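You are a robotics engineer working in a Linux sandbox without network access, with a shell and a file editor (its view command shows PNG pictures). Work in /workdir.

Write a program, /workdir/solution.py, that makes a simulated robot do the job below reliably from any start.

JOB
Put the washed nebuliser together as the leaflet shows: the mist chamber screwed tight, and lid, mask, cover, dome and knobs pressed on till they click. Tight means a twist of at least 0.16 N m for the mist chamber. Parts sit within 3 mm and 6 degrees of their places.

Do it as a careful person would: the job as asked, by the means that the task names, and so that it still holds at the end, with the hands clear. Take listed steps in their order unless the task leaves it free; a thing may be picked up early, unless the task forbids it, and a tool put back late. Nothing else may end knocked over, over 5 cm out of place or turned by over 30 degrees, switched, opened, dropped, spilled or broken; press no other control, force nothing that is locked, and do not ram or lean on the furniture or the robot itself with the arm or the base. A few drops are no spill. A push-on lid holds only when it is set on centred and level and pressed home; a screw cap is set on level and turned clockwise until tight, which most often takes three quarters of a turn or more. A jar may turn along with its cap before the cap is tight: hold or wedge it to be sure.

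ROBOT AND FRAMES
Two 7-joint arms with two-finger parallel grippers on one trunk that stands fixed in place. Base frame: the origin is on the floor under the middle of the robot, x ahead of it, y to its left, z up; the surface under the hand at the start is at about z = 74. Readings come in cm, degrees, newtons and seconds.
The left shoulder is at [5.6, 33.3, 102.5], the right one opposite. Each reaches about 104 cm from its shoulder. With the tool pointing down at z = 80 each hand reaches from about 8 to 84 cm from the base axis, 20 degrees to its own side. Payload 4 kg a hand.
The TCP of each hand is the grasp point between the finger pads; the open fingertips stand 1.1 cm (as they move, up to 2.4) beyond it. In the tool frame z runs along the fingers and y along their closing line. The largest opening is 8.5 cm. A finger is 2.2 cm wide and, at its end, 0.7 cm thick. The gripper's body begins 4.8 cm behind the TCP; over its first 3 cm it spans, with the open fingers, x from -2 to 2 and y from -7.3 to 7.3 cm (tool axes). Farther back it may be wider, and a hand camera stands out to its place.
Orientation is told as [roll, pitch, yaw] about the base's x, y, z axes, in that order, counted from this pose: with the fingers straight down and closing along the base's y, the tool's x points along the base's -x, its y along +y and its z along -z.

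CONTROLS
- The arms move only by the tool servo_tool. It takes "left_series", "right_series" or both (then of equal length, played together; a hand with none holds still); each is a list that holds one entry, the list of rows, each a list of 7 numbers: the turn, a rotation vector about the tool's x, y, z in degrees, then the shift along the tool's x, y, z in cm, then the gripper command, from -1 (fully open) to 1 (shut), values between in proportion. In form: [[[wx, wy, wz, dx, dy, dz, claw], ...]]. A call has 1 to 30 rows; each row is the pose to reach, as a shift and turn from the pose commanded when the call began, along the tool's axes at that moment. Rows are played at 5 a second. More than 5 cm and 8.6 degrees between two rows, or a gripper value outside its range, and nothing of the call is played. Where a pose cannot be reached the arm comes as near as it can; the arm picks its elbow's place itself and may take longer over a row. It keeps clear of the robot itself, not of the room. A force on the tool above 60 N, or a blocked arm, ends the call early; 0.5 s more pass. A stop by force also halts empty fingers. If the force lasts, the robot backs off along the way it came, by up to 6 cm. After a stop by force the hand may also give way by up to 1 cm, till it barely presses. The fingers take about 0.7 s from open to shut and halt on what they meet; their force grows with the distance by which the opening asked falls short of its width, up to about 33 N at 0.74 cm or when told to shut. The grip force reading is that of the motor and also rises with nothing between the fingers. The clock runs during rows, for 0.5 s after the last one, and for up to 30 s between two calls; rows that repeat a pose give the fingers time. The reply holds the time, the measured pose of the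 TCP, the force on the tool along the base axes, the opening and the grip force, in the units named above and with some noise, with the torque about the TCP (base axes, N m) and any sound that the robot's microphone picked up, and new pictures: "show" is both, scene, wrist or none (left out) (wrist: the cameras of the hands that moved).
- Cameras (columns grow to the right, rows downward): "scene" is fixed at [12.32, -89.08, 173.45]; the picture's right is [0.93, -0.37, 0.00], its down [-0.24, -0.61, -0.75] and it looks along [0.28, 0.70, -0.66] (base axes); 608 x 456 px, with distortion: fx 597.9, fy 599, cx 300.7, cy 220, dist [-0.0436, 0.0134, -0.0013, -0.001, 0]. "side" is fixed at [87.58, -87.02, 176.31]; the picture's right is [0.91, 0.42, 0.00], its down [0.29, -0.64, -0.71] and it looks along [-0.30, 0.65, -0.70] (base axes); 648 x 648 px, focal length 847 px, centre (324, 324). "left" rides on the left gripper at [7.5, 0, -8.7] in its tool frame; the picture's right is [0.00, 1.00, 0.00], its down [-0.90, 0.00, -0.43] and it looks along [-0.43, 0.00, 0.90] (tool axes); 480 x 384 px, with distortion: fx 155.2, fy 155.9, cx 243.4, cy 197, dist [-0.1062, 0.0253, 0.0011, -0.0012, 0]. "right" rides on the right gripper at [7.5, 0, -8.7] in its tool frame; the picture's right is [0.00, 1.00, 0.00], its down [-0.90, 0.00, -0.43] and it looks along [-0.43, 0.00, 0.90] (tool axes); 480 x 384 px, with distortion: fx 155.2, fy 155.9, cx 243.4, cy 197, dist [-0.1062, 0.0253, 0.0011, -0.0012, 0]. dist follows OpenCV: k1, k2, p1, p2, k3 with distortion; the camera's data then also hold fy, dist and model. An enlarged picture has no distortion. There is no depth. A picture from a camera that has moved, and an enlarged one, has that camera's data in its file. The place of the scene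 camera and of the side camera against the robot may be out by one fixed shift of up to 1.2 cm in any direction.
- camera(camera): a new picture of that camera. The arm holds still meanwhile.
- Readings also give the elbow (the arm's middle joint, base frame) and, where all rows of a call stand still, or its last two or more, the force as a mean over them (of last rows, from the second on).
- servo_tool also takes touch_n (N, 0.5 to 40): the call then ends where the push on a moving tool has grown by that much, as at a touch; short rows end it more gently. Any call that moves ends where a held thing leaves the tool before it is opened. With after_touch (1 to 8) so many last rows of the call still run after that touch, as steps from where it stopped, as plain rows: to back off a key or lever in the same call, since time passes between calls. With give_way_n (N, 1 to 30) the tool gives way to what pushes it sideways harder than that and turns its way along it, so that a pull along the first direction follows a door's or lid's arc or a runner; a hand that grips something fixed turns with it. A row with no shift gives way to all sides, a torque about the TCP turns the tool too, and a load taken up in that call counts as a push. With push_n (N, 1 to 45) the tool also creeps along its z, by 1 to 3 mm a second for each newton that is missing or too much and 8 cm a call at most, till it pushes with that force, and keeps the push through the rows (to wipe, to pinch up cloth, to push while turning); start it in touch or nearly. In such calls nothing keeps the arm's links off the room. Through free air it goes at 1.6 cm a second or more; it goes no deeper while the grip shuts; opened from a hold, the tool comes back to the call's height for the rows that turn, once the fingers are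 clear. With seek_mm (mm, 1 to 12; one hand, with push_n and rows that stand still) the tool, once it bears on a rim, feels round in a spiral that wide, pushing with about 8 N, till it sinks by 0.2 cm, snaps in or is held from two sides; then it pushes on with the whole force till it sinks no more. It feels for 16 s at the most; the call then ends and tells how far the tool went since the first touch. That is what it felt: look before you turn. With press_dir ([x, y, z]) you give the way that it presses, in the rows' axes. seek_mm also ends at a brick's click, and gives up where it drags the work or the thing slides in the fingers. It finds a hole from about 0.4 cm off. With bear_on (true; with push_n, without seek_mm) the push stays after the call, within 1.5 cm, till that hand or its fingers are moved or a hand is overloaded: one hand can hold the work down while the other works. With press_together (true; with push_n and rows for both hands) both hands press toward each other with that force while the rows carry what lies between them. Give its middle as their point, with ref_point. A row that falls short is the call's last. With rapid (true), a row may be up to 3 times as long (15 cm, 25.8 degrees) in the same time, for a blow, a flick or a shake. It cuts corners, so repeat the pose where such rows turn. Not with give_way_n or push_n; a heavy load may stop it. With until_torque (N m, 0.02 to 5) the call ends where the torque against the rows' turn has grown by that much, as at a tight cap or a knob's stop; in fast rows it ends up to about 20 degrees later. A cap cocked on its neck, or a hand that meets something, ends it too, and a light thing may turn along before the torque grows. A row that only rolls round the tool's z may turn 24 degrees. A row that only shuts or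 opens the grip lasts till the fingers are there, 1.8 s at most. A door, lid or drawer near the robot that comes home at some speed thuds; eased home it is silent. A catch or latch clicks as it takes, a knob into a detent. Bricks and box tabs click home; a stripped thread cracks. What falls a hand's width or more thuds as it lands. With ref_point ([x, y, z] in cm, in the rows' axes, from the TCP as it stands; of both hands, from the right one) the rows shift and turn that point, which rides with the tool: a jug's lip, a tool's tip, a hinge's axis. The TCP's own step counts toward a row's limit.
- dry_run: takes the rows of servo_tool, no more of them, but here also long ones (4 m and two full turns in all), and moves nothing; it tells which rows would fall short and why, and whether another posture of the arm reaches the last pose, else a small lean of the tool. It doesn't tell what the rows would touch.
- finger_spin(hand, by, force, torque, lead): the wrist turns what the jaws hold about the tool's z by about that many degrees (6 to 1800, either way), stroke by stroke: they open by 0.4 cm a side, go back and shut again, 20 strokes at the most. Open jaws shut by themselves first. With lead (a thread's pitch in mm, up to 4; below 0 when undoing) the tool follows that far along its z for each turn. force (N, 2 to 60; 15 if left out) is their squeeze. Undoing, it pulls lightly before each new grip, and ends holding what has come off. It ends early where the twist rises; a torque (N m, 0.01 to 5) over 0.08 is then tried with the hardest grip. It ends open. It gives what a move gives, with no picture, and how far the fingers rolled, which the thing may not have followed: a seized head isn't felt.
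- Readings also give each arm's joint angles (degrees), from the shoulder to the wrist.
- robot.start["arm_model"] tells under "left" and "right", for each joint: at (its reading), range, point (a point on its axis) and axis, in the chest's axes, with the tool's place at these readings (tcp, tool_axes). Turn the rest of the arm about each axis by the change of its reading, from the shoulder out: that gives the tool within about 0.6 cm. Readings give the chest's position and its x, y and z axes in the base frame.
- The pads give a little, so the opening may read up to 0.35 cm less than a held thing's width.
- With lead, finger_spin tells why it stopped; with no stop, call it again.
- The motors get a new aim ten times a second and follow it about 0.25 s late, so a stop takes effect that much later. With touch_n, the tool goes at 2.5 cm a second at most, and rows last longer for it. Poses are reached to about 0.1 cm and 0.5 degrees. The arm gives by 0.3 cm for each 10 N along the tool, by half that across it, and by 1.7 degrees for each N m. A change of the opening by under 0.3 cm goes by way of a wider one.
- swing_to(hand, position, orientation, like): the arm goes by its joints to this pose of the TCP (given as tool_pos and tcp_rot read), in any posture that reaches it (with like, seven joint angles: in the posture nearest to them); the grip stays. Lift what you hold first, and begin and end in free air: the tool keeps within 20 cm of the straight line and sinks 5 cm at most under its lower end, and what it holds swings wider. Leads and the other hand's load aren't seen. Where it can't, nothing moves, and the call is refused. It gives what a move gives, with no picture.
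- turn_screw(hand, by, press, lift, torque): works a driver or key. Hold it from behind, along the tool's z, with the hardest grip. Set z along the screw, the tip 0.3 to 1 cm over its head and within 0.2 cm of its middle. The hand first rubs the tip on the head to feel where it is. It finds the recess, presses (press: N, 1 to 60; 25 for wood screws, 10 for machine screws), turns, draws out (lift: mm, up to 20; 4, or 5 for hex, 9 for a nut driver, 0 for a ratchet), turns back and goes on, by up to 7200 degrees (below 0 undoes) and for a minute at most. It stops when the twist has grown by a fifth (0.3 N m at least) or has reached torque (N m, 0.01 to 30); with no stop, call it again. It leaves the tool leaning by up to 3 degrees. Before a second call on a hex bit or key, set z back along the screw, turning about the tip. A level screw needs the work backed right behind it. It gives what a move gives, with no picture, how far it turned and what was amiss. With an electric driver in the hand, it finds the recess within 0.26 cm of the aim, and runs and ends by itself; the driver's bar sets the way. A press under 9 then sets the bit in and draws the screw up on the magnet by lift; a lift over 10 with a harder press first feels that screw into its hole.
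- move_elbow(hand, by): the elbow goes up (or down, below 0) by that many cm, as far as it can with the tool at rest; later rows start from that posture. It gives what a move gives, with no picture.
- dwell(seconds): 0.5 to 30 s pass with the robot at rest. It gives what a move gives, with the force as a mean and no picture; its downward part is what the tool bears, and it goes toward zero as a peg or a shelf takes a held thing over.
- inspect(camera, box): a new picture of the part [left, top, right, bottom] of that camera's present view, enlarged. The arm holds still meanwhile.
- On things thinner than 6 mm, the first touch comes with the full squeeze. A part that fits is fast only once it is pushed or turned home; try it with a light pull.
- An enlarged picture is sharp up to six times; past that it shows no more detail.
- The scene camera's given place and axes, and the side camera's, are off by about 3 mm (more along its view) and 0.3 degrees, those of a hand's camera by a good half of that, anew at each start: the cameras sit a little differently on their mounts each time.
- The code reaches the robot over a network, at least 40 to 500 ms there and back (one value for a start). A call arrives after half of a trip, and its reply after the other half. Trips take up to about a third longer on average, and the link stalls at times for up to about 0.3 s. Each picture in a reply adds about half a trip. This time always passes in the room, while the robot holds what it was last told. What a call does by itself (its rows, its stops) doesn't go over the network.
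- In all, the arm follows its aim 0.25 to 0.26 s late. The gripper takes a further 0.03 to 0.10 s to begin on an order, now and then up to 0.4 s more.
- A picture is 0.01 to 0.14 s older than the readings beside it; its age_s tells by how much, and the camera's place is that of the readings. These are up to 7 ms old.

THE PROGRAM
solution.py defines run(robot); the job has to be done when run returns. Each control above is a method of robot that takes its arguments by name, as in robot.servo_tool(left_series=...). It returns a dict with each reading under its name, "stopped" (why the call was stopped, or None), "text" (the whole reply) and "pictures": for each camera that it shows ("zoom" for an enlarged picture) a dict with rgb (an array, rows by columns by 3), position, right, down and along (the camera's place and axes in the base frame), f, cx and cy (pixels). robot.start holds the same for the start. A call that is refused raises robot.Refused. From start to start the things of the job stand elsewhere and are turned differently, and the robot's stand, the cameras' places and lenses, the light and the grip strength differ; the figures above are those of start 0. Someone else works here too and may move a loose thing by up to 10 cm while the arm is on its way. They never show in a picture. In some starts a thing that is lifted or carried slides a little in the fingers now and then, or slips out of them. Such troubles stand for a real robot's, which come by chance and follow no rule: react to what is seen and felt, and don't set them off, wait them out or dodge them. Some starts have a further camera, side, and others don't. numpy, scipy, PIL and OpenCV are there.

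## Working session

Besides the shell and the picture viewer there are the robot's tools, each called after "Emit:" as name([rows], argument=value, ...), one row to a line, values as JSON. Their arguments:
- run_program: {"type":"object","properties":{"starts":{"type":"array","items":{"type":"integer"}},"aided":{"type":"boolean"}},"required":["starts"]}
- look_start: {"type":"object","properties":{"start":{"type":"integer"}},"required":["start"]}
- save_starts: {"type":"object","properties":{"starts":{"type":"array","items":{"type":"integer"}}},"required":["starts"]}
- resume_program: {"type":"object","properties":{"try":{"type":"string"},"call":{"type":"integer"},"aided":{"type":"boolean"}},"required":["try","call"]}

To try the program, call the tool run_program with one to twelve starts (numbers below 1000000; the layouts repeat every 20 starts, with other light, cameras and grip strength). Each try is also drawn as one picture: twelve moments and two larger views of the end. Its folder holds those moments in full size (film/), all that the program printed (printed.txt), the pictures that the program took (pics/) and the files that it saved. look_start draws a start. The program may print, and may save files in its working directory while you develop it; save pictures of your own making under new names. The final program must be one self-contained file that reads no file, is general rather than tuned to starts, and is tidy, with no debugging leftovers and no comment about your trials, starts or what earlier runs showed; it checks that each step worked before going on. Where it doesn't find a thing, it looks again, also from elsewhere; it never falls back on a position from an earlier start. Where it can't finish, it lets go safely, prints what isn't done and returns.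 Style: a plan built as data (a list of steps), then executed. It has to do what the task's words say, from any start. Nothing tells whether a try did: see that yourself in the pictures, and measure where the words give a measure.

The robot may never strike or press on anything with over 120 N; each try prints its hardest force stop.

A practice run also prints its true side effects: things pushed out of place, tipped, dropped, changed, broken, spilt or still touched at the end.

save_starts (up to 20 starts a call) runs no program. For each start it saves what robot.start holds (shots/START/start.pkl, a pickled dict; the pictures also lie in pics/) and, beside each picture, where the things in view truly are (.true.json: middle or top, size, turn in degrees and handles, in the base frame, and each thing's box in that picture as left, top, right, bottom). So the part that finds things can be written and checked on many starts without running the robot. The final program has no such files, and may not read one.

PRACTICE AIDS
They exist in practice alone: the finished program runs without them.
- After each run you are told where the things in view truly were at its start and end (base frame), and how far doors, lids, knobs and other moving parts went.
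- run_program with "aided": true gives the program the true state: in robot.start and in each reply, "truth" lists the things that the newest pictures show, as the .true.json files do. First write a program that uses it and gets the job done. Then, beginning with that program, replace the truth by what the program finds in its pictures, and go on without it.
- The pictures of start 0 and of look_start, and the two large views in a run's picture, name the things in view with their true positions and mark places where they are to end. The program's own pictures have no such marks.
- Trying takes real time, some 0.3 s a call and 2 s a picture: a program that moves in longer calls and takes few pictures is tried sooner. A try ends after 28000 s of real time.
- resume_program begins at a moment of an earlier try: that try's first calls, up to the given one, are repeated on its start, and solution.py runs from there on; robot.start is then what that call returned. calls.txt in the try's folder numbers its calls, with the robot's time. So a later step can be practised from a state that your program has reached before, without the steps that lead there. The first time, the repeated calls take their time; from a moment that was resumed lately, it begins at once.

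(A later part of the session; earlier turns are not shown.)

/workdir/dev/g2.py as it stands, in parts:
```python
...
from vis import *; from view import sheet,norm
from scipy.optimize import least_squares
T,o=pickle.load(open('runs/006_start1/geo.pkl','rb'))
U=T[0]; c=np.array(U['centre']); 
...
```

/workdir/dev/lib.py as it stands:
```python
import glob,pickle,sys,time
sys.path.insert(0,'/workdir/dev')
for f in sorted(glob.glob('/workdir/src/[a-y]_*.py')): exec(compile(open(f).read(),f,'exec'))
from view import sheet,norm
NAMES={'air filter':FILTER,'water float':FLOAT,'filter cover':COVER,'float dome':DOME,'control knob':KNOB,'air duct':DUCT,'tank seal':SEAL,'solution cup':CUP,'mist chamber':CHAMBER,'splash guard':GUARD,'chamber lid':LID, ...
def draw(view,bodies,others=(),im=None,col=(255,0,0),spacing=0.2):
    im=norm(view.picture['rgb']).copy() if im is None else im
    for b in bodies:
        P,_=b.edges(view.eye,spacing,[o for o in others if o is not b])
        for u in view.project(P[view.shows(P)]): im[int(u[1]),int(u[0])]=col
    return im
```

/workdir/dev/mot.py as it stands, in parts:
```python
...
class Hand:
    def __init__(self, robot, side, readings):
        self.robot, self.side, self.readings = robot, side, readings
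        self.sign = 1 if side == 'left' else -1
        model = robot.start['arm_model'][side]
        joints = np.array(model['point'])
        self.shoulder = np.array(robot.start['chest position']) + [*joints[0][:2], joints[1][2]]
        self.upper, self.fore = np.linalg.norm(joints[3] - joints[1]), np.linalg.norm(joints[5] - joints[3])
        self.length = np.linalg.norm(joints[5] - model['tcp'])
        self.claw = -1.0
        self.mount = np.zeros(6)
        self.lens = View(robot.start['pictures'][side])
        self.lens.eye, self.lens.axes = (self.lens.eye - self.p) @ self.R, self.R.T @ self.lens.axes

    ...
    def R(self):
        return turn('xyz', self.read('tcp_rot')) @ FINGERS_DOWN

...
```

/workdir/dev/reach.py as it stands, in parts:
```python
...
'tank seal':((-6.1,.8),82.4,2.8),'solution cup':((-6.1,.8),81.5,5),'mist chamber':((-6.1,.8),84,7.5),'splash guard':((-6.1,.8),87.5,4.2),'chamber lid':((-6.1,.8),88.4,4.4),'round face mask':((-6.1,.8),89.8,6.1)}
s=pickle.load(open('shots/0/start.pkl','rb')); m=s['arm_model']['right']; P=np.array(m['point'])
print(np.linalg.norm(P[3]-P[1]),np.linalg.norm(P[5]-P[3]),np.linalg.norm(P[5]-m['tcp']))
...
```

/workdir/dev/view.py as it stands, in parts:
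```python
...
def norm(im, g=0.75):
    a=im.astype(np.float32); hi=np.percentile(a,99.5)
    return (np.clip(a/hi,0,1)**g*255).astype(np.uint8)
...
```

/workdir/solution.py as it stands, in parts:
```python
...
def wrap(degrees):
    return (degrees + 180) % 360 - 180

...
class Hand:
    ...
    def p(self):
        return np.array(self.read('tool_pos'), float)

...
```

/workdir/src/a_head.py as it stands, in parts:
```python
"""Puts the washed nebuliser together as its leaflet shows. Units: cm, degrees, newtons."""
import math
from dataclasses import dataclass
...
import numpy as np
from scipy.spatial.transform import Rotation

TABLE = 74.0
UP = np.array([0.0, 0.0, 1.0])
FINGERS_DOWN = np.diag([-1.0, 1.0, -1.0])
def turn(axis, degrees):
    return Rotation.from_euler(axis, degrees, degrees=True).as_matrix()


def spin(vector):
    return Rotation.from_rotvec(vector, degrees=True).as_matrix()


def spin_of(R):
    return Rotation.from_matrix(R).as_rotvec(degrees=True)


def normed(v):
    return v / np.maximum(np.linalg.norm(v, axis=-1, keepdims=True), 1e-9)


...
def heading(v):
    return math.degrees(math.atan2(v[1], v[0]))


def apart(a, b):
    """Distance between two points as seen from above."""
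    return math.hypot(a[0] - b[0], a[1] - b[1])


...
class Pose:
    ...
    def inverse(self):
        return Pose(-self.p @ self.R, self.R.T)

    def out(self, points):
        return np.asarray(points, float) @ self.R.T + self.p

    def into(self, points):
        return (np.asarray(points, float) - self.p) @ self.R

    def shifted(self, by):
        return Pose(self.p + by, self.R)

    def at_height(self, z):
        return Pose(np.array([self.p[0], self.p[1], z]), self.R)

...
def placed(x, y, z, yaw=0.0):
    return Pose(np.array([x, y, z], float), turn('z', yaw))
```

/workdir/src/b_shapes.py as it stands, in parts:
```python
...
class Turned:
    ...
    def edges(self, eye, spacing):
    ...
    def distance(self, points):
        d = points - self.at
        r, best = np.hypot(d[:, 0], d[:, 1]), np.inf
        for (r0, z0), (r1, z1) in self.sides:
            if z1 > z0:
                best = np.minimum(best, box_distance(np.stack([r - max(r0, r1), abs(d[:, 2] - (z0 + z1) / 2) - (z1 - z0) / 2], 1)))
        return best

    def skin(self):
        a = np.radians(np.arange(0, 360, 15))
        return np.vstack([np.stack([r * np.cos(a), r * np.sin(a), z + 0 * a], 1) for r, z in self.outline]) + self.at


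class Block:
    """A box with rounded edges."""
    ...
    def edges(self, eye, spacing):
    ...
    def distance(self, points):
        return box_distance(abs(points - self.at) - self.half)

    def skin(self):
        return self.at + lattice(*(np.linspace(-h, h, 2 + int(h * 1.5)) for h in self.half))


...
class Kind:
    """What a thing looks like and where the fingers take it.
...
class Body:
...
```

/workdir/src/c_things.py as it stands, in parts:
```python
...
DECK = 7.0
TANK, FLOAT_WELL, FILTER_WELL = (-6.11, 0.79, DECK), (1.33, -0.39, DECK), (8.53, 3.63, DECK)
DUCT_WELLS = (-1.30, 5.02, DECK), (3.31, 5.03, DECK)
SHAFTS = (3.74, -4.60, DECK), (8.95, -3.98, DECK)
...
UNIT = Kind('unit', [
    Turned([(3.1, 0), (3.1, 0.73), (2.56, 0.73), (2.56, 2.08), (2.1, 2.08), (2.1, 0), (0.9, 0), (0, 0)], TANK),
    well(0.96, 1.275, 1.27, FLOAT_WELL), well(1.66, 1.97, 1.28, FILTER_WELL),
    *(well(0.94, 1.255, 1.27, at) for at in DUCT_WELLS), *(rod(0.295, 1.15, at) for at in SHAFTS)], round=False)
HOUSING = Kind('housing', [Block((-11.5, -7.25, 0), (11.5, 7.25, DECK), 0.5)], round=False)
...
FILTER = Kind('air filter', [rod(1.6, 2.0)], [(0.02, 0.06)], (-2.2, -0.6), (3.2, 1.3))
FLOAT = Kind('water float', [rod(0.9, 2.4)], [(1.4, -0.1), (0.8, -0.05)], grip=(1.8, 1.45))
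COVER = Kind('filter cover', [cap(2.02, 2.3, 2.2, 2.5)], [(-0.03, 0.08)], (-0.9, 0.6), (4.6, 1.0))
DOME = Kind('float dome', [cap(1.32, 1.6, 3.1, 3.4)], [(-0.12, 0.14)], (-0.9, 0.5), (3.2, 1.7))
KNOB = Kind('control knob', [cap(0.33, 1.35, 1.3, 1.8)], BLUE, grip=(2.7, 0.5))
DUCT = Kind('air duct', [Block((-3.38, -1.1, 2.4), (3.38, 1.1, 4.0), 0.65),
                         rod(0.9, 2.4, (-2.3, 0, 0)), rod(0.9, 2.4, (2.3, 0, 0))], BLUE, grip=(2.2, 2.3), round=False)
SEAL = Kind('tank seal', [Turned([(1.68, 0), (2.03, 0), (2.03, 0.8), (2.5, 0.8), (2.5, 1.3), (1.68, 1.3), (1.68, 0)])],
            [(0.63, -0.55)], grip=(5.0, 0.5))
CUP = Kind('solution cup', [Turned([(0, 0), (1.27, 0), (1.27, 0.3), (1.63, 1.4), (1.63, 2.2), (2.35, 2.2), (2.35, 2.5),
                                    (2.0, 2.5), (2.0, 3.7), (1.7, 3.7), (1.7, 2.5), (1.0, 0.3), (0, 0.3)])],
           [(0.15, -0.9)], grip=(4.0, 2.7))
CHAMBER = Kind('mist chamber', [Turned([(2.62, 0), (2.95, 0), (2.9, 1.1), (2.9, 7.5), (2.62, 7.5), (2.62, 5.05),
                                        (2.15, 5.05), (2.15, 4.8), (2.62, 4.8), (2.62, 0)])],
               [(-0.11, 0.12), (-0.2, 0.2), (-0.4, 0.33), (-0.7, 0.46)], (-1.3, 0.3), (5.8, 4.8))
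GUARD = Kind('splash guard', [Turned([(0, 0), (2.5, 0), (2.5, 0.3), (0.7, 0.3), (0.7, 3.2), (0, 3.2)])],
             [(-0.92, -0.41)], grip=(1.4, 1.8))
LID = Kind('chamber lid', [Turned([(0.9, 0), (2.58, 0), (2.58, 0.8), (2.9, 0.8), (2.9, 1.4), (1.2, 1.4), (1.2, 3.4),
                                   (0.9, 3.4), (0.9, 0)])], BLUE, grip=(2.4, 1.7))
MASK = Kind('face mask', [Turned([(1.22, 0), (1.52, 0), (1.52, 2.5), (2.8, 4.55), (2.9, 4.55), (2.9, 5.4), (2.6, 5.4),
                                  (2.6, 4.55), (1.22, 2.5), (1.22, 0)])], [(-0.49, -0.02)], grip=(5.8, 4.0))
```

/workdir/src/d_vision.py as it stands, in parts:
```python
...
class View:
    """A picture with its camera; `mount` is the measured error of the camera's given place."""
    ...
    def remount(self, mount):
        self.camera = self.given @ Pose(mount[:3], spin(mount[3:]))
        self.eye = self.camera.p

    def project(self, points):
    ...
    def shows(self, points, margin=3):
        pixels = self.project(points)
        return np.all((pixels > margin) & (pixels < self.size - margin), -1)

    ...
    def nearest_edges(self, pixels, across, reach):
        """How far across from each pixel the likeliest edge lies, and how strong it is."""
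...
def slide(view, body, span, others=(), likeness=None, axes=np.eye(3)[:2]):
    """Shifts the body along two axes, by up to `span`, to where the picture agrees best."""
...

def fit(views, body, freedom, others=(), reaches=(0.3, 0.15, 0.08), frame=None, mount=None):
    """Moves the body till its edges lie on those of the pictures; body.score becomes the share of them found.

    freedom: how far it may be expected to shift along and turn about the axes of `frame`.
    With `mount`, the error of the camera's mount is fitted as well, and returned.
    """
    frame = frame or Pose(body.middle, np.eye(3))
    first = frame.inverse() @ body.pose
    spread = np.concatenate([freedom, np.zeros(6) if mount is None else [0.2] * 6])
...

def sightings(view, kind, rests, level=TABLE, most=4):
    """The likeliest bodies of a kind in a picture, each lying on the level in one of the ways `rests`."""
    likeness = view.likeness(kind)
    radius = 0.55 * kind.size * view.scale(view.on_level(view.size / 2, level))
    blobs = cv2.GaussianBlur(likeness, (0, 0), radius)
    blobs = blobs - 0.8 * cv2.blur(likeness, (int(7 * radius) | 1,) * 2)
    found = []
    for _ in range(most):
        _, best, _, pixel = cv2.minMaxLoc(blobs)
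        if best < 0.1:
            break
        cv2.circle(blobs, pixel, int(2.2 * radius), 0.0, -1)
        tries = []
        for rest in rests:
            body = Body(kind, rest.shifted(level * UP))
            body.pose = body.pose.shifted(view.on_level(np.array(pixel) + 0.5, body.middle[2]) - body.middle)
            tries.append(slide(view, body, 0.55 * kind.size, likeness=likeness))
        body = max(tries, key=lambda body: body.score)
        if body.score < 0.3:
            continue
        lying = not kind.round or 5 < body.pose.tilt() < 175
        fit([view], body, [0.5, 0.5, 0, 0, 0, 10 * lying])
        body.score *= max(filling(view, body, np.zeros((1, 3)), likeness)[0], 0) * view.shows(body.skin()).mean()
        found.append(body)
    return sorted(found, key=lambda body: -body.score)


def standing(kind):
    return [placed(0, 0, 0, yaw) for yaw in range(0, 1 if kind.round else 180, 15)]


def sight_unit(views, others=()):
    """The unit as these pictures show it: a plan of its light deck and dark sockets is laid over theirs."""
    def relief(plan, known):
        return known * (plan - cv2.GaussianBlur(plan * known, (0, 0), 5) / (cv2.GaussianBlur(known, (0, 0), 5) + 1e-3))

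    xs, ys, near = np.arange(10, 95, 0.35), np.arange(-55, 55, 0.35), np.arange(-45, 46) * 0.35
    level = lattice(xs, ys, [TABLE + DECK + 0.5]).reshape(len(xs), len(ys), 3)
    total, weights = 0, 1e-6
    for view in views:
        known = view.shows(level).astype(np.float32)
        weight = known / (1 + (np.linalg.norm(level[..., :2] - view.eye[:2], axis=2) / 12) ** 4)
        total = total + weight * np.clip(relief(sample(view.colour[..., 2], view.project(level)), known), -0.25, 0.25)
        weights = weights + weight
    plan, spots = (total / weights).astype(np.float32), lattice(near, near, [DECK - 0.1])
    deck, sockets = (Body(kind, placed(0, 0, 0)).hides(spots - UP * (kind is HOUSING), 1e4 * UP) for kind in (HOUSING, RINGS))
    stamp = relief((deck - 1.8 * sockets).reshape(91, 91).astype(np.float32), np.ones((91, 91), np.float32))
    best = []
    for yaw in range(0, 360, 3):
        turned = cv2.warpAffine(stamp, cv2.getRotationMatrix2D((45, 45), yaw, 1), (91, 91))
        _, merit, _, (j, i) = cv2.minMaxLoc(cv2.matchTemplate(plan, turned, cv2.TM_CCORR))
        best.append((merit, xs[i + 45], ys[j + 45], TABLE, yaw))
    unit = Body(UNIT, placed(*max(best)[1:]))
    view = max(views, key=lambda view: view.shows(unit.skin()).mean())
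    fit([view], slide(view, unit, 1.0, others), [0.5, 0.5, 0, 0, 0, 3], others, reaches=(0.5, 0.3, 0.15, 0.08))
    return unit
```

```bash
cd /workdir; python - <<'E'
import pickle
d=pickle.load(open('shots/0/start.pkl','rb')); print(d['arm_model']['left']['range'])
s=open('src/d_vision.py').read()
i=s.index('def fit('); j=s.index('def sightings')
s=s[:i]+'''def fit(view, body, freedom, others=(), reaches=(0.3, 0.15, 0.08), frame=None):
    """Moves the body till its edges lie on the picture's; body.score becomes the share of them that was found.

    freedom: how far it may be expected to shift along and turn about the axes of `frame`.
    """
    frame = frame or Pose(body.middle, np.eye(3))
    first, spread = frame.inverse() @ body.pose, np.array(freedom, float)
    free, x, scale = np.flatnonzero(spread), np.zeros(6), view.scale(body.middle)

    def misses(x):
        body.pose = frame @ Pose(x[:3], spin(x[3:])) @ first
        return ((view.project(body.pose.out(points)) - pixels) * across).sum(1) / scale

    for reach in reaches:
        points, along = body.edges(view.eye, 0.1, others)
        seen = view.shows(points, 5)
        if seen.sum() < 20:
            body.score = 0.0
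            break
        pixels, across = view.across(points[seen], along[seen])
        offset, strength = view.nearest_edges(pixels, across, max(reach * scale, 2.0))
        points, pixels = body.pose.into(points[seen]), pixels + offset[:, None] * across
        weights = np.clip((strength - 0.025) / 0.1, 0, 1)
        for _ in range(3):
            miss = misses(x)
            slopes = np.stack([(misses(x + 0.01 * np.eye(6)[i]) - miss) / 0.01 for i in free], 1)
            w = weights / (1 + (miss / max(reach / 3, 0.5 / scale)) ** 2) / 0.1 ** 2
            x[free] -= np.linalg.solve(slopes.T * w @ slopes + np.diag(spread[free] ** -2),
                                       slopes.T @ (w * miss) + x[free] / spread[free] ** 2)
        body.score = float(np.mean(np.minimum(2 * weights, 1) * (abs(misses(x)) < 0.04 + 0.7 / scale)))
    return body


def mount_error(views, unit):
    """The error of a hand camera's mount, from pictures of the unit from several sides. Also corrects the unit."""
    marks = []
    for view in views:
        seen = fit(view, slide(view, Body(UNIT, unit.pose), 1.0), [0.5, 0.5, 0.4, 0.3, 0.3, 2], reaches=(0.3, 0.2, 0.1, 0.06))
        if seen.score > 0.6:
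            points = UNIT.skin[view.shows(seen.skin())][::5]
            marks.append((view, points, view.project(seen.pose.out(points))))
    if len(marks) < 2:
        return None

    def misses(x):
        for view in views:
            view.remount(x[3:])
        pose = unit.pose @ placed(x[0], x[1], 0, x[2])
        return np.concatenate([(view.project(pose.out(points)) - pixels).ravel() / view.scale(pose.p)
                               for view, points, pixels in marks] + [0.4 * x[3:]])

    x = least_squares(misses, np.zeros(9)).x
    unit.pose = unit.pose @ placed(x[0], x[1], 0, x[2])
    return x[3:]


'''+s[j:]
s=s.replace('fit([view], ','fit(view, ')
open('src/d_vision.py','w').write(s)
s=open('src/a_head.py').read()
s=s.replace("from scipy.spatial","from scipy.optimize import least_squares\nfrom scipy.spatial")
open('src/a_head.py','w').write(s)
E
cat > /tmp/a.py <<'E'
exec(open('dev/lib.py').read())
for f in sorted(glob.glob('runs/01[01]_start*/geo.pkl')):
    d=pickle.load(open(f,'rb')); V=[View(p) for s,p,_,_ in d['survey']]; t0=time.time()
    u=sight_unit(V); T=d['truth'][0]; t1=time.time(); ps=[]
    for side in ('right','left'):
        W=[View(p) for s,p,_,_ in d['unit'] if s==side]; b=Body(UNIT,u.pose)
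        m=mount_error(W,b); ps.append(b.pose)
        print(np.round(m,2),[round(fit(w,Body(UNIT,b.pose),[.01,.01,0,0,0,.01]).score,2) for w in W],end=' ')
    print(np.round(ps[0].p-ps[1].p,3)[:2],round(heading(ps[0].R[:,0])-heading(ps[1].R[:,0]),2))
E
python /tmp/a.py
cat > src/e_hand.py <<'E'

# ---------------------------------------------------------------- the hands

class Setback(Exception):
    """Something did not go as meant, and the step has to be tried anew."""


def tool_axes(yaw, lean=0.0):
    """Fingers down and the camera on the side that `yaw` points away from; `lean` tips the fingers toward `yaw`."""
    return turn('z', yaw) @ turn('y', -lean) @ FINGERS_DOWN


def tip_length(width):
    """How far the fingertips stand beyond the TCP at an opening."""
    return 1.1 + 5.7 * (math.sqrt(1 - (0.643 - (8.5 - width) / 11.4) ** 2) - 0.766)


@functools.lru_cache(maxsize=None)
def gripper(width):
    """The hand at an opening, in the tool's frame."""
    tip, half = tip_length(width), width / 2
    pieces = [Block((-2, -7.3, -7.8), (2, 7.3, -4.8)), rod(4.4, 17, (0, 0, -24.8)), Block((-7, -2.5, -17), (-4, 2.5, -9)),
              Block((5, -2.5, -13), (10, 2.5, -6.7)), Block((4, -4.5, -23), (9, 4.5, -16))]
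    for s in (-1, 1):
        pieces += [Block((-1.1, s * half, tip - 3.8), (1.1, s * (half + 0.7), tip)),
                   Block((-1.1, s * (half + 0.7), tip - 3.8), (1.1, s * (half + 1.4), tip - 0.7)),
                   Block((-1.5, s * (half + 0.5), -4.8), (1.5, s * (half + 2.9), tip - 3.4))]
    return Kind('gripper', pieces)


class Hand:
    def __init__(self, robot, side, readings):
        self.robot, self.side, self.readings = robot, side, readings
        self.sign = 1 if side == 'left' else -1
        model = robot.start['arm_model'][side]
        joints = np.array(model['point'])
        self.shoulder = np.array(robot.start['chest position']) + [*joints[0][:2], joints[1][2]]
        self.upper, self.fore = np.linalg.norm(joints[3] - joints[1]), np.linalg.norm(joints[5] - joints[3])
        self.length = np.linalg.norm(joints[5] - model['tcp'])
        self.rest = Pose(np.array([30.0, 48 * self.sign, TABLE + 30]), tool_axes(90 * self.sign))
        self.lens = View(robot.start['pictures'][side])
        self.lens.given = self.pose.inverse() @ self.lens.given
        self.mount = np.zeros(6)
        self.lens.remount(self.mount)
        self.claw = -1.0
        self.held = None

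    def read(self, name):
        return self.readings[f'{self.side}_{name}']

    @property
    def pose(self):
        return Pose(np.array(self.read('tool_pos'), float), turn('xyz', self.read('tcp_rot')) @ FINGERS_DOWN)

    @property
    def width(self):
        return round(max(float(self.read('grip_width')), 0.0), 1)

    def call(self, control, **arguments):
        reply = getattr(self.robot, control)(**arguments)
        self.readings.update(reply)
        return reply

    def posture(self, pose):
        """The span from shoulder to wrist, and the wrist's bend and roll, with the elbow up."""
        arm = pose.p - self.length * pose.R[:, 2] - self.shoulder
        span, along = np.linalg.norm(arm), normed(arm)
        a = (span ** 2 + self.upper ** 2 - self.fore ** 2) / (2 * span)
        elbow = a * along + math.sqrt(max(self.upper ** 2 - a * a, 0)) * normed(UP - along[2] * along)
        fore = normed(arm - elbow) @ pose.R
        return span, math.degrees(math.acos(np.clip(fore[2], -1, 1))), -self.sign * heading(fore)

    def reaches(self, pose):
        span, bend, roll = self.posture(pose)
        return 25.5 < span < 71.5 and bend < 115 and abs(roll) < 160

    def bearing(self, point):
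        return heading(point - self.shoulder)

    def play(self, rows, **options):
        series = [[[float(v) for v in row] for row in rows]]
        return self.call('servo_tool', **{self.side + '_series': series}, **options)

    def path(self, *targets, step=4.5):
        """Poses through the targets, turning the way round that keeps the wrist off its stop."""
        poses, roll = [self.pose], self.read('joint angles')[6]
        for target in targets:
            first = poses[-1]
            rel = first.R.T @ target.R
            twist = heading((rel[0, 0] + rel[1, 1], rel[1, 0] - rel[0, 1]))
            tilt, ways = spin_of(rel @ turn('z', -twist)), []
            for angle in (twist, twist - math.copysign(360, twist)):
                n = 1 + int(max(np.linalg.norm(target.p - first.p) / step, math.hypot(angle, *tilt) / 8.0))
                leg = [Pose(first.p + s * (target.p - first.p), first.R @ spin(s * tilt) @ turn('z', s * angle))
                       for s in np.arange(1, n + 1) / n]
                ways.append((np.unwrap([roll] + [self.posture(pose)[2] for pose in leg], period=360)[-1], leg))
                if abs(ways[0][0]) < 190:
                    break
            roll, leg = min(ways, key=lambda way: abs(way[0]))
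            poses += leg
        return poses[1:]

    def go(self, *targets, step=4.5, rest=1, **options):
        """Moves through the targets; the reply tells whether the move was stopped."""
        poses, origin = self.path(*targets, step=step) + [targets[-1]] * rest, self.pose
        while poses:
            batch, poses = poses[:30], poses[30:]
            steps = [origin.inverse() @ pose for pose in batch]
            count = next((i for i, s in enumerate(steps) if np.linalg.norm(spin_of(s.R)) > 170), len(steps))
            batch, poses = batch[:count], batch[count:] + poses
            reply = self.play([[*spin_of(s.R), *s.p, self.claw] for s in steps[:count]], **options)
            if reply['stopped']:
                break
            origin = batch[-1]
        return reply

    def miss(self, target):
        """How far the tool is from a pose, with a degree counted as a millimetre."""
        error = self.pose.inverse() @ target
        return max(np.linalg.norm(error.p), 0.1 * np.linalg.norm(spin_of(error.R)))

    def settle(self, target, within=0.025):
        for _ in range(5):
            if self.miss(target) < within:
                break
            self.go(target, step=1.5, rest=2)

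    def grip(self, width):
        self.claw = float(np.clip(1 - 2 * width / 8.5, -1, 1))
        return self.play([[0, 0, 0, 0, 0, 0, self.claw]] * 2)

    def swing(self, target):
        """Goes to a pose in free air by the joints, into the plain elbow-up posture."""
        like = [-self.sign * self.bearing(target.p), 20, 0, 85, 0, 75, self.posture(target)[2]]
        orientation = Rotation.from_matrix(target.R @ FINGERS_DOWN).as_euler('xyz', degrees=True)
        return self.call('swing_to', hand=self.side, position=[float(v) for v in target.p],
                         orientation=[float(v) for v in orientation], like=[float(v) for v in like])

    def look(self, points, margin=5):
        """An enlarged picture of the hand's camera that takes in these points."""
        pixels, size = self.lens.project(self.pose.into(points)), self.lens.size
        low, high = np.clip(pixels.min(0) - margin, 0, size), np.clip(pixels.max(0) + margin, 0, size)
        half = size / 2 * np.clip(((high - low) / size).max(), 1 / 6, 1)
        middle = np.clip((low + high) / 2, half, size - half)
        box = [int(round(v)) for v in (*(middle - half), *(middle + half))]
        return View(self.robot.inspect(camera=self.side, box=box)['pictures']['zoom'], self.mount)

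    def fingers(self):
        """What the fingers may hide from the hand's camera."""
        return Body(Kind('fingers', gripper(self.width).pieces[5:]), self.pose)

    def over(self, point, yaw, height):
        """The pose with the camera above a point, drawn in toward the shoulder as far as the reach needs."""
        pose = Pose(np.array([point[0], point[1], height]), tool_axes(yaw))
        pose = pose.shifted(-(pose.R @ self.lens.eye) * [1, 1, 0])
        outward = normed((pose.p - self.shoulder) * [1, 1, 0])
        while self.posture(pose)[0] > 71:
            pose = pose.shifted(-outward)
        while self.posture(pose)[0] < 26:
            pose = pose.shifted(outward)
        return pose

E
sed -i 's/^import math/import functools\nimport math/' src/a_head.py
```

```text
[[-175.0, 175.0], [-126.0, 126.0], [-175.0, 175.0], [2.0, 145.0], [-175.0, 175.0], [-117.0, 117.0], [-175.0, 175.0]]
[ 0.1  -0.05  0.04  0.03  0.11  0.02] [0.82, 0.85, 0.81] [ 0.12  0.16  0.04  0.15  0.02 -0.01] [0.85, 0.89, 0.82] [0.089 0.051] 0.12
[-0.11 -0.07  0.14 -0.06 -0.11 -0.04] [0.83, 0.82, 0.81] [ 0.1  -0.01 -0.21  0.06  0.   -0.  ] [0.84, 0.8, 0.82] [-0.059 -0.036] -0.05
[-0.08  0.09 -0.05  0.03  0.14  0.01] [0.84, 0.85, 0.79] [ 0.2   0.02 -0.1  -0.02 -0.14 -0.09] [0.82, 0.76, 0.83] [0.072 0.016] 0.08
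[ 0.01  0.1  -0.3   0.17 -0.06  0.  ] [0.81, 0.84, 0.82] [ 0.15 -0.02 -0.09  0.04 -0.17  0.03] [0.88, 0.86, 0.82] [-0.055  0.054] 0.25
[ 0.11  0.12 -0.36  0.06  0.04  0.01] [0.82, 0.81, 0.75] [-0.22  0.04  0.11 -0.1   0.28  0.05] [0.85, 0.82, 0.82] [ 0.005 -0.098] -0.22
[ 0.25  0.15  0.08  0.03 -0.13 -0.08] [0.88, 0.86, 0.83] [-0.11 -0.02 -0.03 -0.23  0.05  0.05] [0.86, 0.79, 0.83] [-0.091  0.048] -0.08
[-0.08  0.03 -0.11  0.03 -0.04 -0.02] [0.87, 0.85, 0.83] [-0.02  0.06  0.07 -0.14 -0.07 -0.08] [0.85, 0.8, 0.83] [0.025 0.079] 0.03
[ 0.07 -0.06 -0.12 -0.05 -0.13 -0.06] [0.85, 0.83, 0.79] [ 0.05  0.07 -0.23  0.14 -0.1  -0.02] [0.8, 0.75, 0.81] [-0.1    0.037] 0.41Traceback (most recent call last):
  File "/tmp/a.py", line 8, in <module>
    print(np.round(m,2),[round(fit(w,Body(UNIT,b.pose),[.01,.01,0,0,0,.01]).score,2) for w in W],end=' ')
          ~~~~~~~~^^^^^
    return _wrapfunc(a, 'round', decimals=decimals, out=out)
    return _wrapit(obj, method, *args, **kwds)
    result = getattr(arr, method)(*args, **kwds)
TypeError: unsupported operand type(s) for *: 'NoneType' and 'float'
```

```bash
cd /workdir; python - <<'E'
s=open('src/d_vision.py').read()
s=s.replace('''def mount_error(''','''def align(view, unit, span, others=()):
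    """The unit as a picture shows it, where it is known to within `span` and a few degrees."""
    tries = [slide(view, Body(unit.kind, unit.pose @ placed(0, 0, 0, yaw)), span, others) for yaw in (-3, -1.5, 0, 1.5, 3)]
    return fit(view, max(tries, key=lambda body: body.score), [0.5, 0.5, 0, 0, 0, 2], others)


def mount_error(''')
s=s.replace("fit(view, slide(view, Body(UNIT, unit.pose), 1.0), [0.5, 0.5, 0.4, 0.3, 0.3, 2], reaches=(0.3, 0.2, 0.1, 0.06))","fit(view, align(view, unit, 1.0), [0.5, 0.5, 0.4, 0.3, 0.3, 2], reaches=(0.2, 0.1, 0.06))")
s=s.replace('''    view = max(views, key=lambda view: view.shows(unit.skin()).mean())
    fit(view, slide(view, unit, 1.0, others), [0.5, 0.5, 0, 0, 0, 3], others, reaches=(0.5, 0.3, 0.15, 0.08))
    return unit
''','''    return align(max(views, key=lambda view: view.shows(unit.skin()).mean()), unit, 1.0, others)
''')
open('src/d_vision.py','w').write(s)
s=open('src/c_things.py').read()
s=s.replace("grip=(5.0, 0.5)","grip=(5.0, 0.75)").replace("grip=(1.4, 1.8)","grip=(1.4, 2.0)")
s+='''
@dataclass(frozen=True)
class Step:
    """A part goes straight down onto a thing, to a seat in that thing's frame, which it starts to enter `entry` higher."""
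    part: Kind
    onto: Kind
    seat: tuple
    entry: float
    fixing: str


PLAN = [
    Step(FILTER, UNIT, FILTER_WELL, 1.3, 'rest'),
    Step(FLOAT, UNIT, FLOAT_WELL, 1.3, 'rest'),
    Step(COVER, UNIT, FILTER_WELL, 2.0, 'click'),
    Step(DOME, UNIT, FLOAT_WELL, 2.4, 'click'),
    Step(KNOB, UNIT, SHAFTS[0], 1.2, 'click'),
    Step(KNOB, UNIT, SHAFTS[1], 1.2, 'click'),
    Step(DUCT, UNIT, tuple(np.mean(DUCT_WELLS, 0)), 1.3, 'rest'),
    Step(SEAL, UNIT, (*TANK[:2], DECK + 1.4), 0.8, 'rest'),
    Step(CUP, SEAL, (0, 0, -0.9), 2.2, 'rest'),
    Step(CHAMBER, UNIT, (*TANK[:2], DECK + 0.75), 3.5, 'screw'),
    Step(GUARD, CHAMBER, (0, 0, 5.05), 2.45, 'rest'),
    Step(LID, CHAMBER, (0, 0, 6.7), 1.6, 'click'),
    Step(MASK, LID, (0, 0, 1.4), 2.0, 'click'),
]

'''
open('src/c_things.py','w').write(s)
E
python /tmp/a.py | tail -9
cat > src/f_job.py <<'E'

# ---------------------------------------------------------------- the job

STATIONS = [('right', 60, -24), ('right', 60, 0), ('right', 36, 0), ('right', 36, -24), ('right', 60, -48),
            ('left', 60, 22), ('left', 36, 22), ('left', 60, 44), ('left', 36, 44), ('right', 36, -48)]
SURE = 0.3


class Job:
    def __init__(self, robot):
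        readings = dict(robot.start)
        self.hands = {side: Hand(robot, side, readings) for side in ('right', 'left')}
        self.active = None
        self.unit = None
        self.loose = []
        self.mounted = {}

    # ---- keeping clear

    def bodies(self, *but):
        unit = [self.unit, Body(HOUSING, self.unit.pose)] if self.unit else []
        return [body for body in unit + self.loose + list(self.mounted.values()) if body not in but]

    def clearance(self, hand, poses, width, *but):
        """The least distance from the hand and its load, at these poses, to the things that are known."""
        skin = gripper(width).skin
        if hand.held:
            skin = np.vstack([skin, hand.held.skin()])
        points, least = np.vstack([pose.out(skin) for pose in poses]), 5.0
        for body in self.bodies(*but):
            near = points[np.linalg.norm(points - body.middle, axis=1) < body.kind.size + least]
            if len(near):
                least = min(least, body.distance(near).min())
        return least

    def use(self, hand):
        if self.active not in (None, hand):
            other = self.active
            self.travel(other, other.rest)
        self.active = hand

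    def travel(self, hand, target):
        """Goes up as far as needed, over to the target, and down to it."""
        self.use(hand)
        start = hand.pose
        for z in np.arange(TABLE + 14, TABLE + 36, 2.0):
            way = [start.at_height(max(z, min(start.p[2], target.p[2]))), target.at_height(max(z, target.p[2]))]
            poses = [pose for pose in hand.path(*way) if pose.p[2] > way[0].p[2] - 0.01]
            if self.clearance(hand, poses[::2] + poses[-1:], hand.width) > 2.0:
                break
        reply = hand.go(*way, target)
        if reply['stopped'] or hand.miss(target) > 2:
            raise Setback('the hand did not get there')

    # ---- finding things

    def view_from(self, hand, point, height=TABLE + 26):
        self.travel(hand, hand.over(point, 90 * hand.sign, height))
        return hand.look(hand.pose.out(hand.lens.eye + [[-15, -24, 34], [19, 0, 34], [-15, 24, 34]]))

    def survey(self):
        for hand in self.hands.values():
            hand.grip(8.5)
            hand.swing(hand.rest)
        views = [(side, self.view_from(self.hands[side], point)) for side, *point in sorted(STATIONS, key=lambda s: s[0] == 'left')]
        self.unit = sight_unit([view for _, view in views])
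        for hand in reversed(self.hands.values()):
            self.calibrate(hand)
        for side, view in views:
            view.remount(self.hands[side].mount)
        for kind in dict.fromkeys(step.part for step in PLAN):
            found = sorted((body for _, view in views for body in sightings(view, kind, standing(kind))), key=lambda body: -body.score)
            for body in found:
                wanted = sum(step.part is kind for step in PLAN) > sum(other.kind is kind for other in self.loose)
                if wanted and body.score > 0.2 and all(apart(body.middle, other.middle) > 2 for other in self.loose):
                    self.loose.append(body)

    def calibrate(self, hand):
        views, middle = [], self.unit.pose.p
        for yaw, height in ((50, 19), (110, 22), (170, 16)):
            self.travel(hand, hand.over(middle, hand.bearing(middle) + hand.sign * yaw, TABLE + height))
            views.append(hand.look(self.unit.skin()))
        hand.mount = mount_error(views, self.unit)

    # ---- picking up

    def grasps(self, hand, body):
        """Ways to take a standing part from above, best first."""
        kind, ways = body.kind, []
        first = heading(body.pose.R[:, 0])
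        for yaw in np.arange(0, 360, 15) if kind.round else (first, first + 180):
            pose = Pose(body.pose.p + UP * (kind.tips + tip_length(kind.width)), tool_axes(yaw))
            if hand.reaches(pose) and hand.reaches(pose.at_height(TABLE + 16)):
                room = self.clearance(hand, [pose], min(kind.width + 2.0, 8.5), body)
                inward = normed((self.unit.pose.p - [25, 0, 0] - pose.p) * [1, 1, 0]) @ pose.R[:, 0]
                ways.append((min(room, 2.0) + 0.5 * inward - abs(hand.posture(pose)[2]) / 400, pose))
        return sorted(ways, key=lambda way: -way[0])

    def pick(self, hand, body):
        kind = body.kind
        grasp = self.grasps(hand, body)[0][1]
        hand.claw = 1 - 2 * min(kind.width + 2.0, 8.5) / 8.5
        self.travel(hand, grasp.at_height(max(TABLE + 14, grasp.p[2] + 9)))
        view = hand.look(body.middle + (kind.size + 2) * np.vstack([np.eye(3), -np.eye(3)]))
        seen = sightings(view, kind, standing(kind))
        note('pick', view, seen[:1], kind.name, [round(b.score, 2) for b in seen], seen[0].pose.p - body.pose.p)
        if not kind.round:
            grasp = Pose(grasp.p, turn('z', wrap(2 * (heading(seen[0].pose.R[:, 0]) - heading(body.pose.R[:, 0]))) / 2) @ grasp.R)
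        grasp = grasp.shifted(seen[0].pose.p - body.pose.p)
        body.pose = seen[0].pose
        hand.go(grasp.shifted(UP * (kind.height - kind.tips + 1)))
        hand.go(grasp, step=1.0, touch_n=4)
        hand.settle(grasp, 0.06)
        hand.grip(0)
        self.loose.remove(body)
        pose = body.pose if not kind.round else Pose(body.pose.p, hand.pose.R @ FINGERS_DOWN)
        hand.held = Body(kind, hand.pose.inverse() @ pose)

    # ---- putting on

    def base_of(self, step):
        return self.unit if step.onto is UNIT else next(b for b in self.mounted.values() if b.kind is step.onto)

    def seat_of(self, step):
        return self.base_of(step).pose @ placed(*step.seat)

    def placings(self, hand, step):
        kind, seat, ways = step.part, self.seat_of(step), []
        first = heading(seat.R[:, 0])
        held, hand.held = hand.held, None
        for yaw in np.arange(0, 360, 15) if kind.round else (first, first + 180):
            pose = Pose(seat.p + UP * (kind.tips + tip_length(kind.width)), tool_axes(yaw))
            if hand.reaches(pose) and hand.reaches(pose.shifted(UP * (step.entry + 2.5))):
                under = [body for body in self.bodies() if body.kind is not HOUSING and apart(body.pose.p, seat.p) < 1]
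                room = self.clearance(hand, [pose], kind.width + 0.8, self.unit, *under)
                inward = -pose.R[0, 0]
                ways.append((min(room, 2.0) + 0.3 * inward - abs(hand.posture(pose)[2]) / 400, pose))
        hand.held = held
        return sorted(ways, key=lambda way: -way[0])

    def mount(self, hand, step):
        kind, base = step.part, self.base_of(step)
        pose = self.placings(hand, step)[0][1]
        self.travel(hand, pose.shifted(UP * (step.entry + 2.0)))
        part = Body(kind, hand.pose @ hand.held.pose)
        seat = self.seat_of(step)
        view = hand.look(np.vstack([part.skin(), seat.out(kind.skin), seat.p + 4 * np.vstack([np.eye(3)[:2], -np.eye(3)[:2]])]))
        before = part.pose
        fit(view, part, [0.3, 0.05, 0.05, 0.3, 1.0, 0 if kind.round else 0.5], [hand.fingers()], frame=hand.pose)
        was = base.pose
        others = [hand.fingers(), part] + list(b for b in self.mounted.values() if b is not base)
        fit(view, base, [0.3, 0.3, 0, 0, 0, 0.3 * (base is self.unit)], others)
        note('hover', view, [part, base], round(part.score, 2), (part.pose.p - before.p) @ hand.pose.R, round(part.pose.tilt(), 1), round(base.score, 2), base.pose.p - was.p, others=others)
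        seat = self.seat_of(step)
        goal = hand.pose.shifted(seat.p - part.pose.p)
        if not kind.round:
            twist = wrap(2 * (heading(seat.R[:, 0]) - heading(part.pose.R[:, 0]))) / 2
            goal = Pose(goal.p, turn('z', twist) @ goal.R)
        above = goal.shifted(UP * (step.entry + 0.4))
        hand.go(above, step=1.0)
        hand.settle(above)
        say = lambda tag, r: print('  ', tag, np.round(hand.pose.p - goal.p, 2), hand.read('wrist_force'), hand.read('moment'), hand.read('grip_width'), r['stopped'], [k for k in r if 'sound' in k and print(r[k])])
        say('touch', hand.go(goal.shifted(-0.4 * UP), step=0.2, rest=0, touch_n=3))
        if step.fixing == 'screw':
            r = hand.call('finger_spin', hand=hand.side, by=720, force=20, torque=0.25, lead=3)
            say('spin', r); print(r['text'])
        else:
            for n in (8, 10, 10) if step.fixing == 'click' else (5,):
                say('press', hand.go(hand.pose.shifted(-1.5 * UP), step=0.1, rest=0, touch_n=n))
            hand.go(hand.pose.shifted(UP * 0.02 * max(hand.read('wrist_force')[2], 0)))
        hand.grip(kind.width + 0.8)
        hand.held = None
        body = self.mounted[step] = Body(kind, seat)
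        hand.go(hand.pose.shifted(UP * (kind.height - kind.tips + 5)), step=2)
        view = hand.look(body.skin(), 12)
        fit(view, body, [0.05, 0.05, 0.5, 0, 0, 0], [hand.fingers()] + self.bodies(body))
        note('check', view, [body], round(body.score, 2), body.pose.p - seat.p, others=[hand.fingers()] + self.bodies(body))

    def do(self, step):
        ways = [(min(grasps[0][0], placings[0][0]) - apart(hand.shoulder, body.middle) / 50, hand, body)
                for hand in self.hands.values() for body in self.loose if body.kind is step.part
                for grasps, placings in [(self.grasps(hand, body), self.placings(hand, step))] if grasps and placings]
        _, hand, body = max(ways, key=lambda way: way[0])
        self.pick(hand, body)
        self.mount(hand, step)


def run(robot):
    job = Job(robot)
    job.survey()
    for step in PLAN:
        job.do(step)
    job.use(None)
E
cat > src/z_dev.py <<'E'


# DEV ONLY
import pickle, time, re
from PIL import Image
np.set_printoptions(precision=2, suppress=True)
_N = [0]; _LOG = []; _CALLS = [0]
def note(tag, view, bodies, *words, others=()):
    im = view.picture['rgb'].astype(np.float32); im = (np.clip(im / np.percentile(im, 99.5), 0, 1) ** .75 * 255).astype(np.uint8)
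    for b, col in zip(bodies, [(255, 0, 0), (255, 255, 0), (0, 255, 0)] * 9):
        P, _ = b.edges(view.eye, 0.15, [o for o in others if o is not b])
        for u in view.project(P[view.shows(P)]): im[int(u[1]), int(u[0])] = col
    _N[0] += 1
    Image.fromarray(im).save(f'n{_N[0]:03d}_{tag}.jpg', quality=88)
    ser = lambda b: (b.kind.name, b.pose.p, b.pose.R)
    _LOG.append((tag, view.picture, view.camera.p, view.camera.R, [ser(b) for b in bodies], [ser(b) + ((b.kind.pieces[3].at[1] - .35) * 2 if b.kind.name == 'fingers' else 0,) for b in others]))
    print(f'[{_N[0]}]', tag, *[float(w) if isinstance(w, np.floating) else w for w in words])
_call = Hand.call
def _logged(self, control, **a):
    r = _call(self, control, **a)
    odd = [l for l in r['text'].split('\n') if not re.match(r'(left_|right_|time_s|chest)', l)]
    with open('log.txt', 'a') as f:
        opts = {k: v for k, v in a.items() if 'series' not in k}
        n = len(a.get(self.side + '_series', [[]])[0])
        f.write(f"{r['time_s']} {self.side[0]} {control} n={n} {opts} -> {self.read('tool_pos')} {self.read('tcp_rot')} F{self.read('wrist_force')} M{self.read('moment')} w{self.read('grip_width')} j7={self.read('joint angles')[6]} {odd}\n")
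    if any('sound' in l or 'click' in l or 'thud' in l or 'reach' in l for l in odd): print('   !', [l[:150] for l in odd], [k for k in r if not re.match('left|right|time|chest|text|pict|stop|truth', k)])
    return r
Hand.call = _logged
_run = run
def run(robot):
    try: _run(robot)
    finally: pickle.dump(_LOG, open('notes.pkl', 'wb'))
E
cat > build.sh <<'E'
cd /workdir; cat src/[a-y]_*.py src/z_dev.py > solution.py; python -m pyflakes solution.py 2>/dev/null; python -c "import solution"
E
sh build.sh
```

```text
[ 0.07 -0.06 -0.12 -0.06 -0.13 -0.06] [0.85, 0.83, 0.79] [ 0.05  0.07 -0.23  0.14 -0.1  -0.03] [0.8, 0.75, 0.8] [-0.1    0.036] 0.41
[0.04 0.1  0.29 0.18 0.23 0.12] [0.74, 0.78, 0.79] [ 0.09  0.04 -0.04 -0.03 -0.    0.09] [0.86, 0.86, 0.83] [ 0.092 -0.047] -0.19
[-0.05  0.08 -0.22 -0.09 -0.35 -0.1 ] [0.87, 0.83, 0.83] [-0.08  0.06 -0.36 -0.04 -0.01 -0.  ] [0.86, 0.8, 0.82] [0.01  0.072] 0.1
[-0.27  0.06 -0.18  0.02  0.11  0.07] [0.83, 0.84, 0.8] [ 0.02  0.31 -0.    0.08 -0.07 -0.07] [0.83, 0.8, 0.83] [-0.04   0.085] -0.24
[ 0.04  0.06  0.23 -0.14  0.07  0.04] [0.85, 0.84, 0.81] [-0.01  0.11 -0.29  0.4   0.02  0.01] [0.67, 0.56, 0.76] [-0.118 -0.147] 0.11
[-0.11 -0.01 -0.11  0.17  0.06  0.06] [0.87, 0.87, 0.86] [ 0.03 -0.04 -0.14 -0.13 -0.   -0.31] [0.88, 0.87, 0.88] [-0.064 -0.059] -0.21
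[ 0.18  0.07 -0.24 -0.06  0.01  0.11] [0.79, 0.76, 0.69] [ 0.04  0.02 -0.45  0.04  0.03  0.01] [0.86, 0.78, 0.83] [ 0.08  -0.058] -0.15
[-0.09  0.01  0.04 -0.19  0.07  0.05] [0.88, 0.87, 0.82] [ 0.22  0.32  0.08  0.18 -0.23 -0.07] [0.87, 0.83, 0.81] [ 0.051 -0.083] 0.13
[-0.03  0.05 -0.06  0.19 -0.06 -0.16] [0.79, 0.82, 0.81] [ 0.06  0.03 -0.16 -0.06 -0.01  0.  ] [0.82, 0.86, 0.8] [ 0.019 -0.086] 0.26
```

Emit:
run_program(starts=[3], aided=true)

```text
start 3: the program ran to its end; ended at 664 s after 336 calls; force stops 0; side effects: none; picture: runs/012_start3/film.png
truly, at the start (base frame, cm): nebuliser unit middle [48.8, -6.3, 78.6], turned -95.0 degrees; tank seal middle [32.7, -16.7, 74.7], turned 11.0 degrees; solution cup middle [40.7, 15.4, 75.8], turned -89.0 degrees; splash guard middle [59.2, 23.1, 75.6], turned -107.0 degrees; air duct middle [32.7, 4.2, 76.0], turned 112.0 degrees; air filter middle [62.3, -18.2, 75.0], turned -135.0 degrees; water float middle [35.8, -25.8, 75.2], turned 72.0 degrees; mist chamber middle [62.9, 9.5, 77.7], turned -82.0 degrees; chamber lid middle [48.9, 15.3, 75.7], turned -154.0 degrees; round face mask middle [49.1, 26.3, 76.7], turned 11.0 degrees; filter cover middle [42.6, -32.3, 75.2], turned 23.0 degrees; float dome middle [55.0, -23.0, 75.7], turned 104.0 degrees; control knob middle [61.1, -9.0, 74.9], turned -49.0 degrees; control knob middle [32.8, -39.1, 74.9], turned -13.0 degrees; thumb nut middle [36.5, 39.0, 74.8], turned 90.0 degrees; clamp bar middle [52.0, 38.5, 74.6], turned -90.0 degrees
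truly, at the end (base frame, cm): nebuliser unit middle [48.8, -6.3, 78.6], turned -95.0 degrees; tank seal middle [50.1, -0.2, 83.1], turned -19.0 degrees; solution cup middle [50.1, -0.2, 83.4], turned -179.0 degrees; splash guard middle [58.7, 16.8, 75.6], turned -109.0 degrees; air duct middle [53.7, -7.6, 83.0], turned 85.0 degrees; air filter middle [51.7, -15.0, 82.0], turned -134.0 degrees; water float middle [48.3, -7.4, 82.2], turned 116.0 degrees; mist chamber middle [50.1, -0.2, 85.6], turned 87.0 degrees; chamber lid middle [50.1, -0.2, 90.3], turned 176.0 degrees; round face mask middle [50.2, -0.2, 92.5], turned -34.0 degrees; filter cover middle [51.6, -14.9, 82.3], turned 70.0 degrees; float dome middle [48.3, -7.4, 82.7], turned -1.0 degrees; control knob middle [44.0, -14.7, 81.9], turned 101.0 degrees; control knob middle [43.9, -9.4, 81.9], turned 62.0 degrees; thumb nut middle [36.5, 51.0, 74.8], turned 90.0 degrees; thumb nut middle [36.5, 45.0, 74.8], turned 90.0 degrees
]
fingers rolled: 530.0
strokes: 5
stopped: the twist at the wrist rose to the torque asked for
[30] check 0.78 [0.01 0.06 0.1 ]
[31] pick splash guard [np.float64(0.81)] [0.01 0.07 0.  ]
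[32] hover 0.34 [ 0.04  0.01 -0.  ] 0.2 0.86 [ 0.   -0.02  0.  ]
   touch [-0.01  0.05 -0.45] [0.7, -1.1, -0.4] [-0.01, 0.01, -0.04] 0.02 None []
   press [ 0.01  0.   -2.06] [-0.7, 0.5, 0.4] [-0.02, 0.01, -0.01] 0.02 None []
[33] check 0.56 [-0.01 -0.02  0.07]
[34] pick chamber lid [np.float64(0.64)] [ 0.03 -0.1   0.  ]
[35] hover 0.88 [-0.09 -0.07  0.05] 0.3 0.91 [ 0.02 -0.01  0.  ]
   touch [-0.06  0.02  0.12] [-0.1, 0.2, 1.0] [0.02, 0.05, -0.01] 2.39 stopped in row 12 (left hand): the force on the tool changed by as much as was asked; the commanded pose now lies on the row's line, as far along as the tool got []
   press [-0.04 -0.01  0.12] [-0.7, 0.4, 1.5] [0.04, 0.04, -0.01] 2.39 stopped in row 7 (left hand): the force on the tool changed by as much as was asked; the commanded pose now lies on the row's line, as far along as the tool got []
   press [-0.03 -0.01 -0.01] [-1.4, 0.8, -1.7] [0.04, 0.01, -0.02] 2.39 stopped in row 9 (left hand): the force on the tool changed by as much as was asked; the commanded pose now lies on the row's line, as far along as the tool got []
   press [-0.04 -0.01 -0.01] [-0.1, -0.3, 0.2] [0.04, 0.03, 0.05] 2.39 stopped in row 9 (left hand): the force on the tool changed by as much as was asked; the commanded pose now lies on the row's line, as far along as the tool got []
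[36] check 0.9 [ 0.02  0.01 -0.19]
[37] pick face mask [np.float64(0.68)] [ 0.06 -0.1   0.  ]
[38] hover 0.53 [-0.04 -0.06  0.06] 0.2 0.91 [-0.    0.02  0.  ]
   touch [ 0.08 -0.02  2.08] [-1.0, 0.3, 1.5] [0.03, 0.04, -0.03] 5.76 stopped in row 5 (left hand): the force on the tool changed by as much as was asked; the commanded pose now lies on the row's line, as far along as the tool got []
   press [ 0.02 -0.03  0.44] [-1.1, -0.2, 0.4] [0.01, 0.06, -0.01] 5.76 None []
   press [-0.04 -0.01  0.02] [-1.1, 0.0, 0.6] [0.01, -0.05, 0.01] 5.76 stopped in row 13 (left hand): the force on the tool changed by as much as was asked; the commanded pose now lies on the row's line, as far along as the tool got []
   press [-0.03 -0.01  0.02] [0.0, -0.6, 1.1] [0.03, -0.01, -0.01] 5.76 stopped in row 9 (left hand): the force on the tool changed by as much as was asked; the commanded pose now lies on the row's line, as far along as the tool got []
[39] check 0.74 [ 0.01 -0.04 -0.1 ]
```

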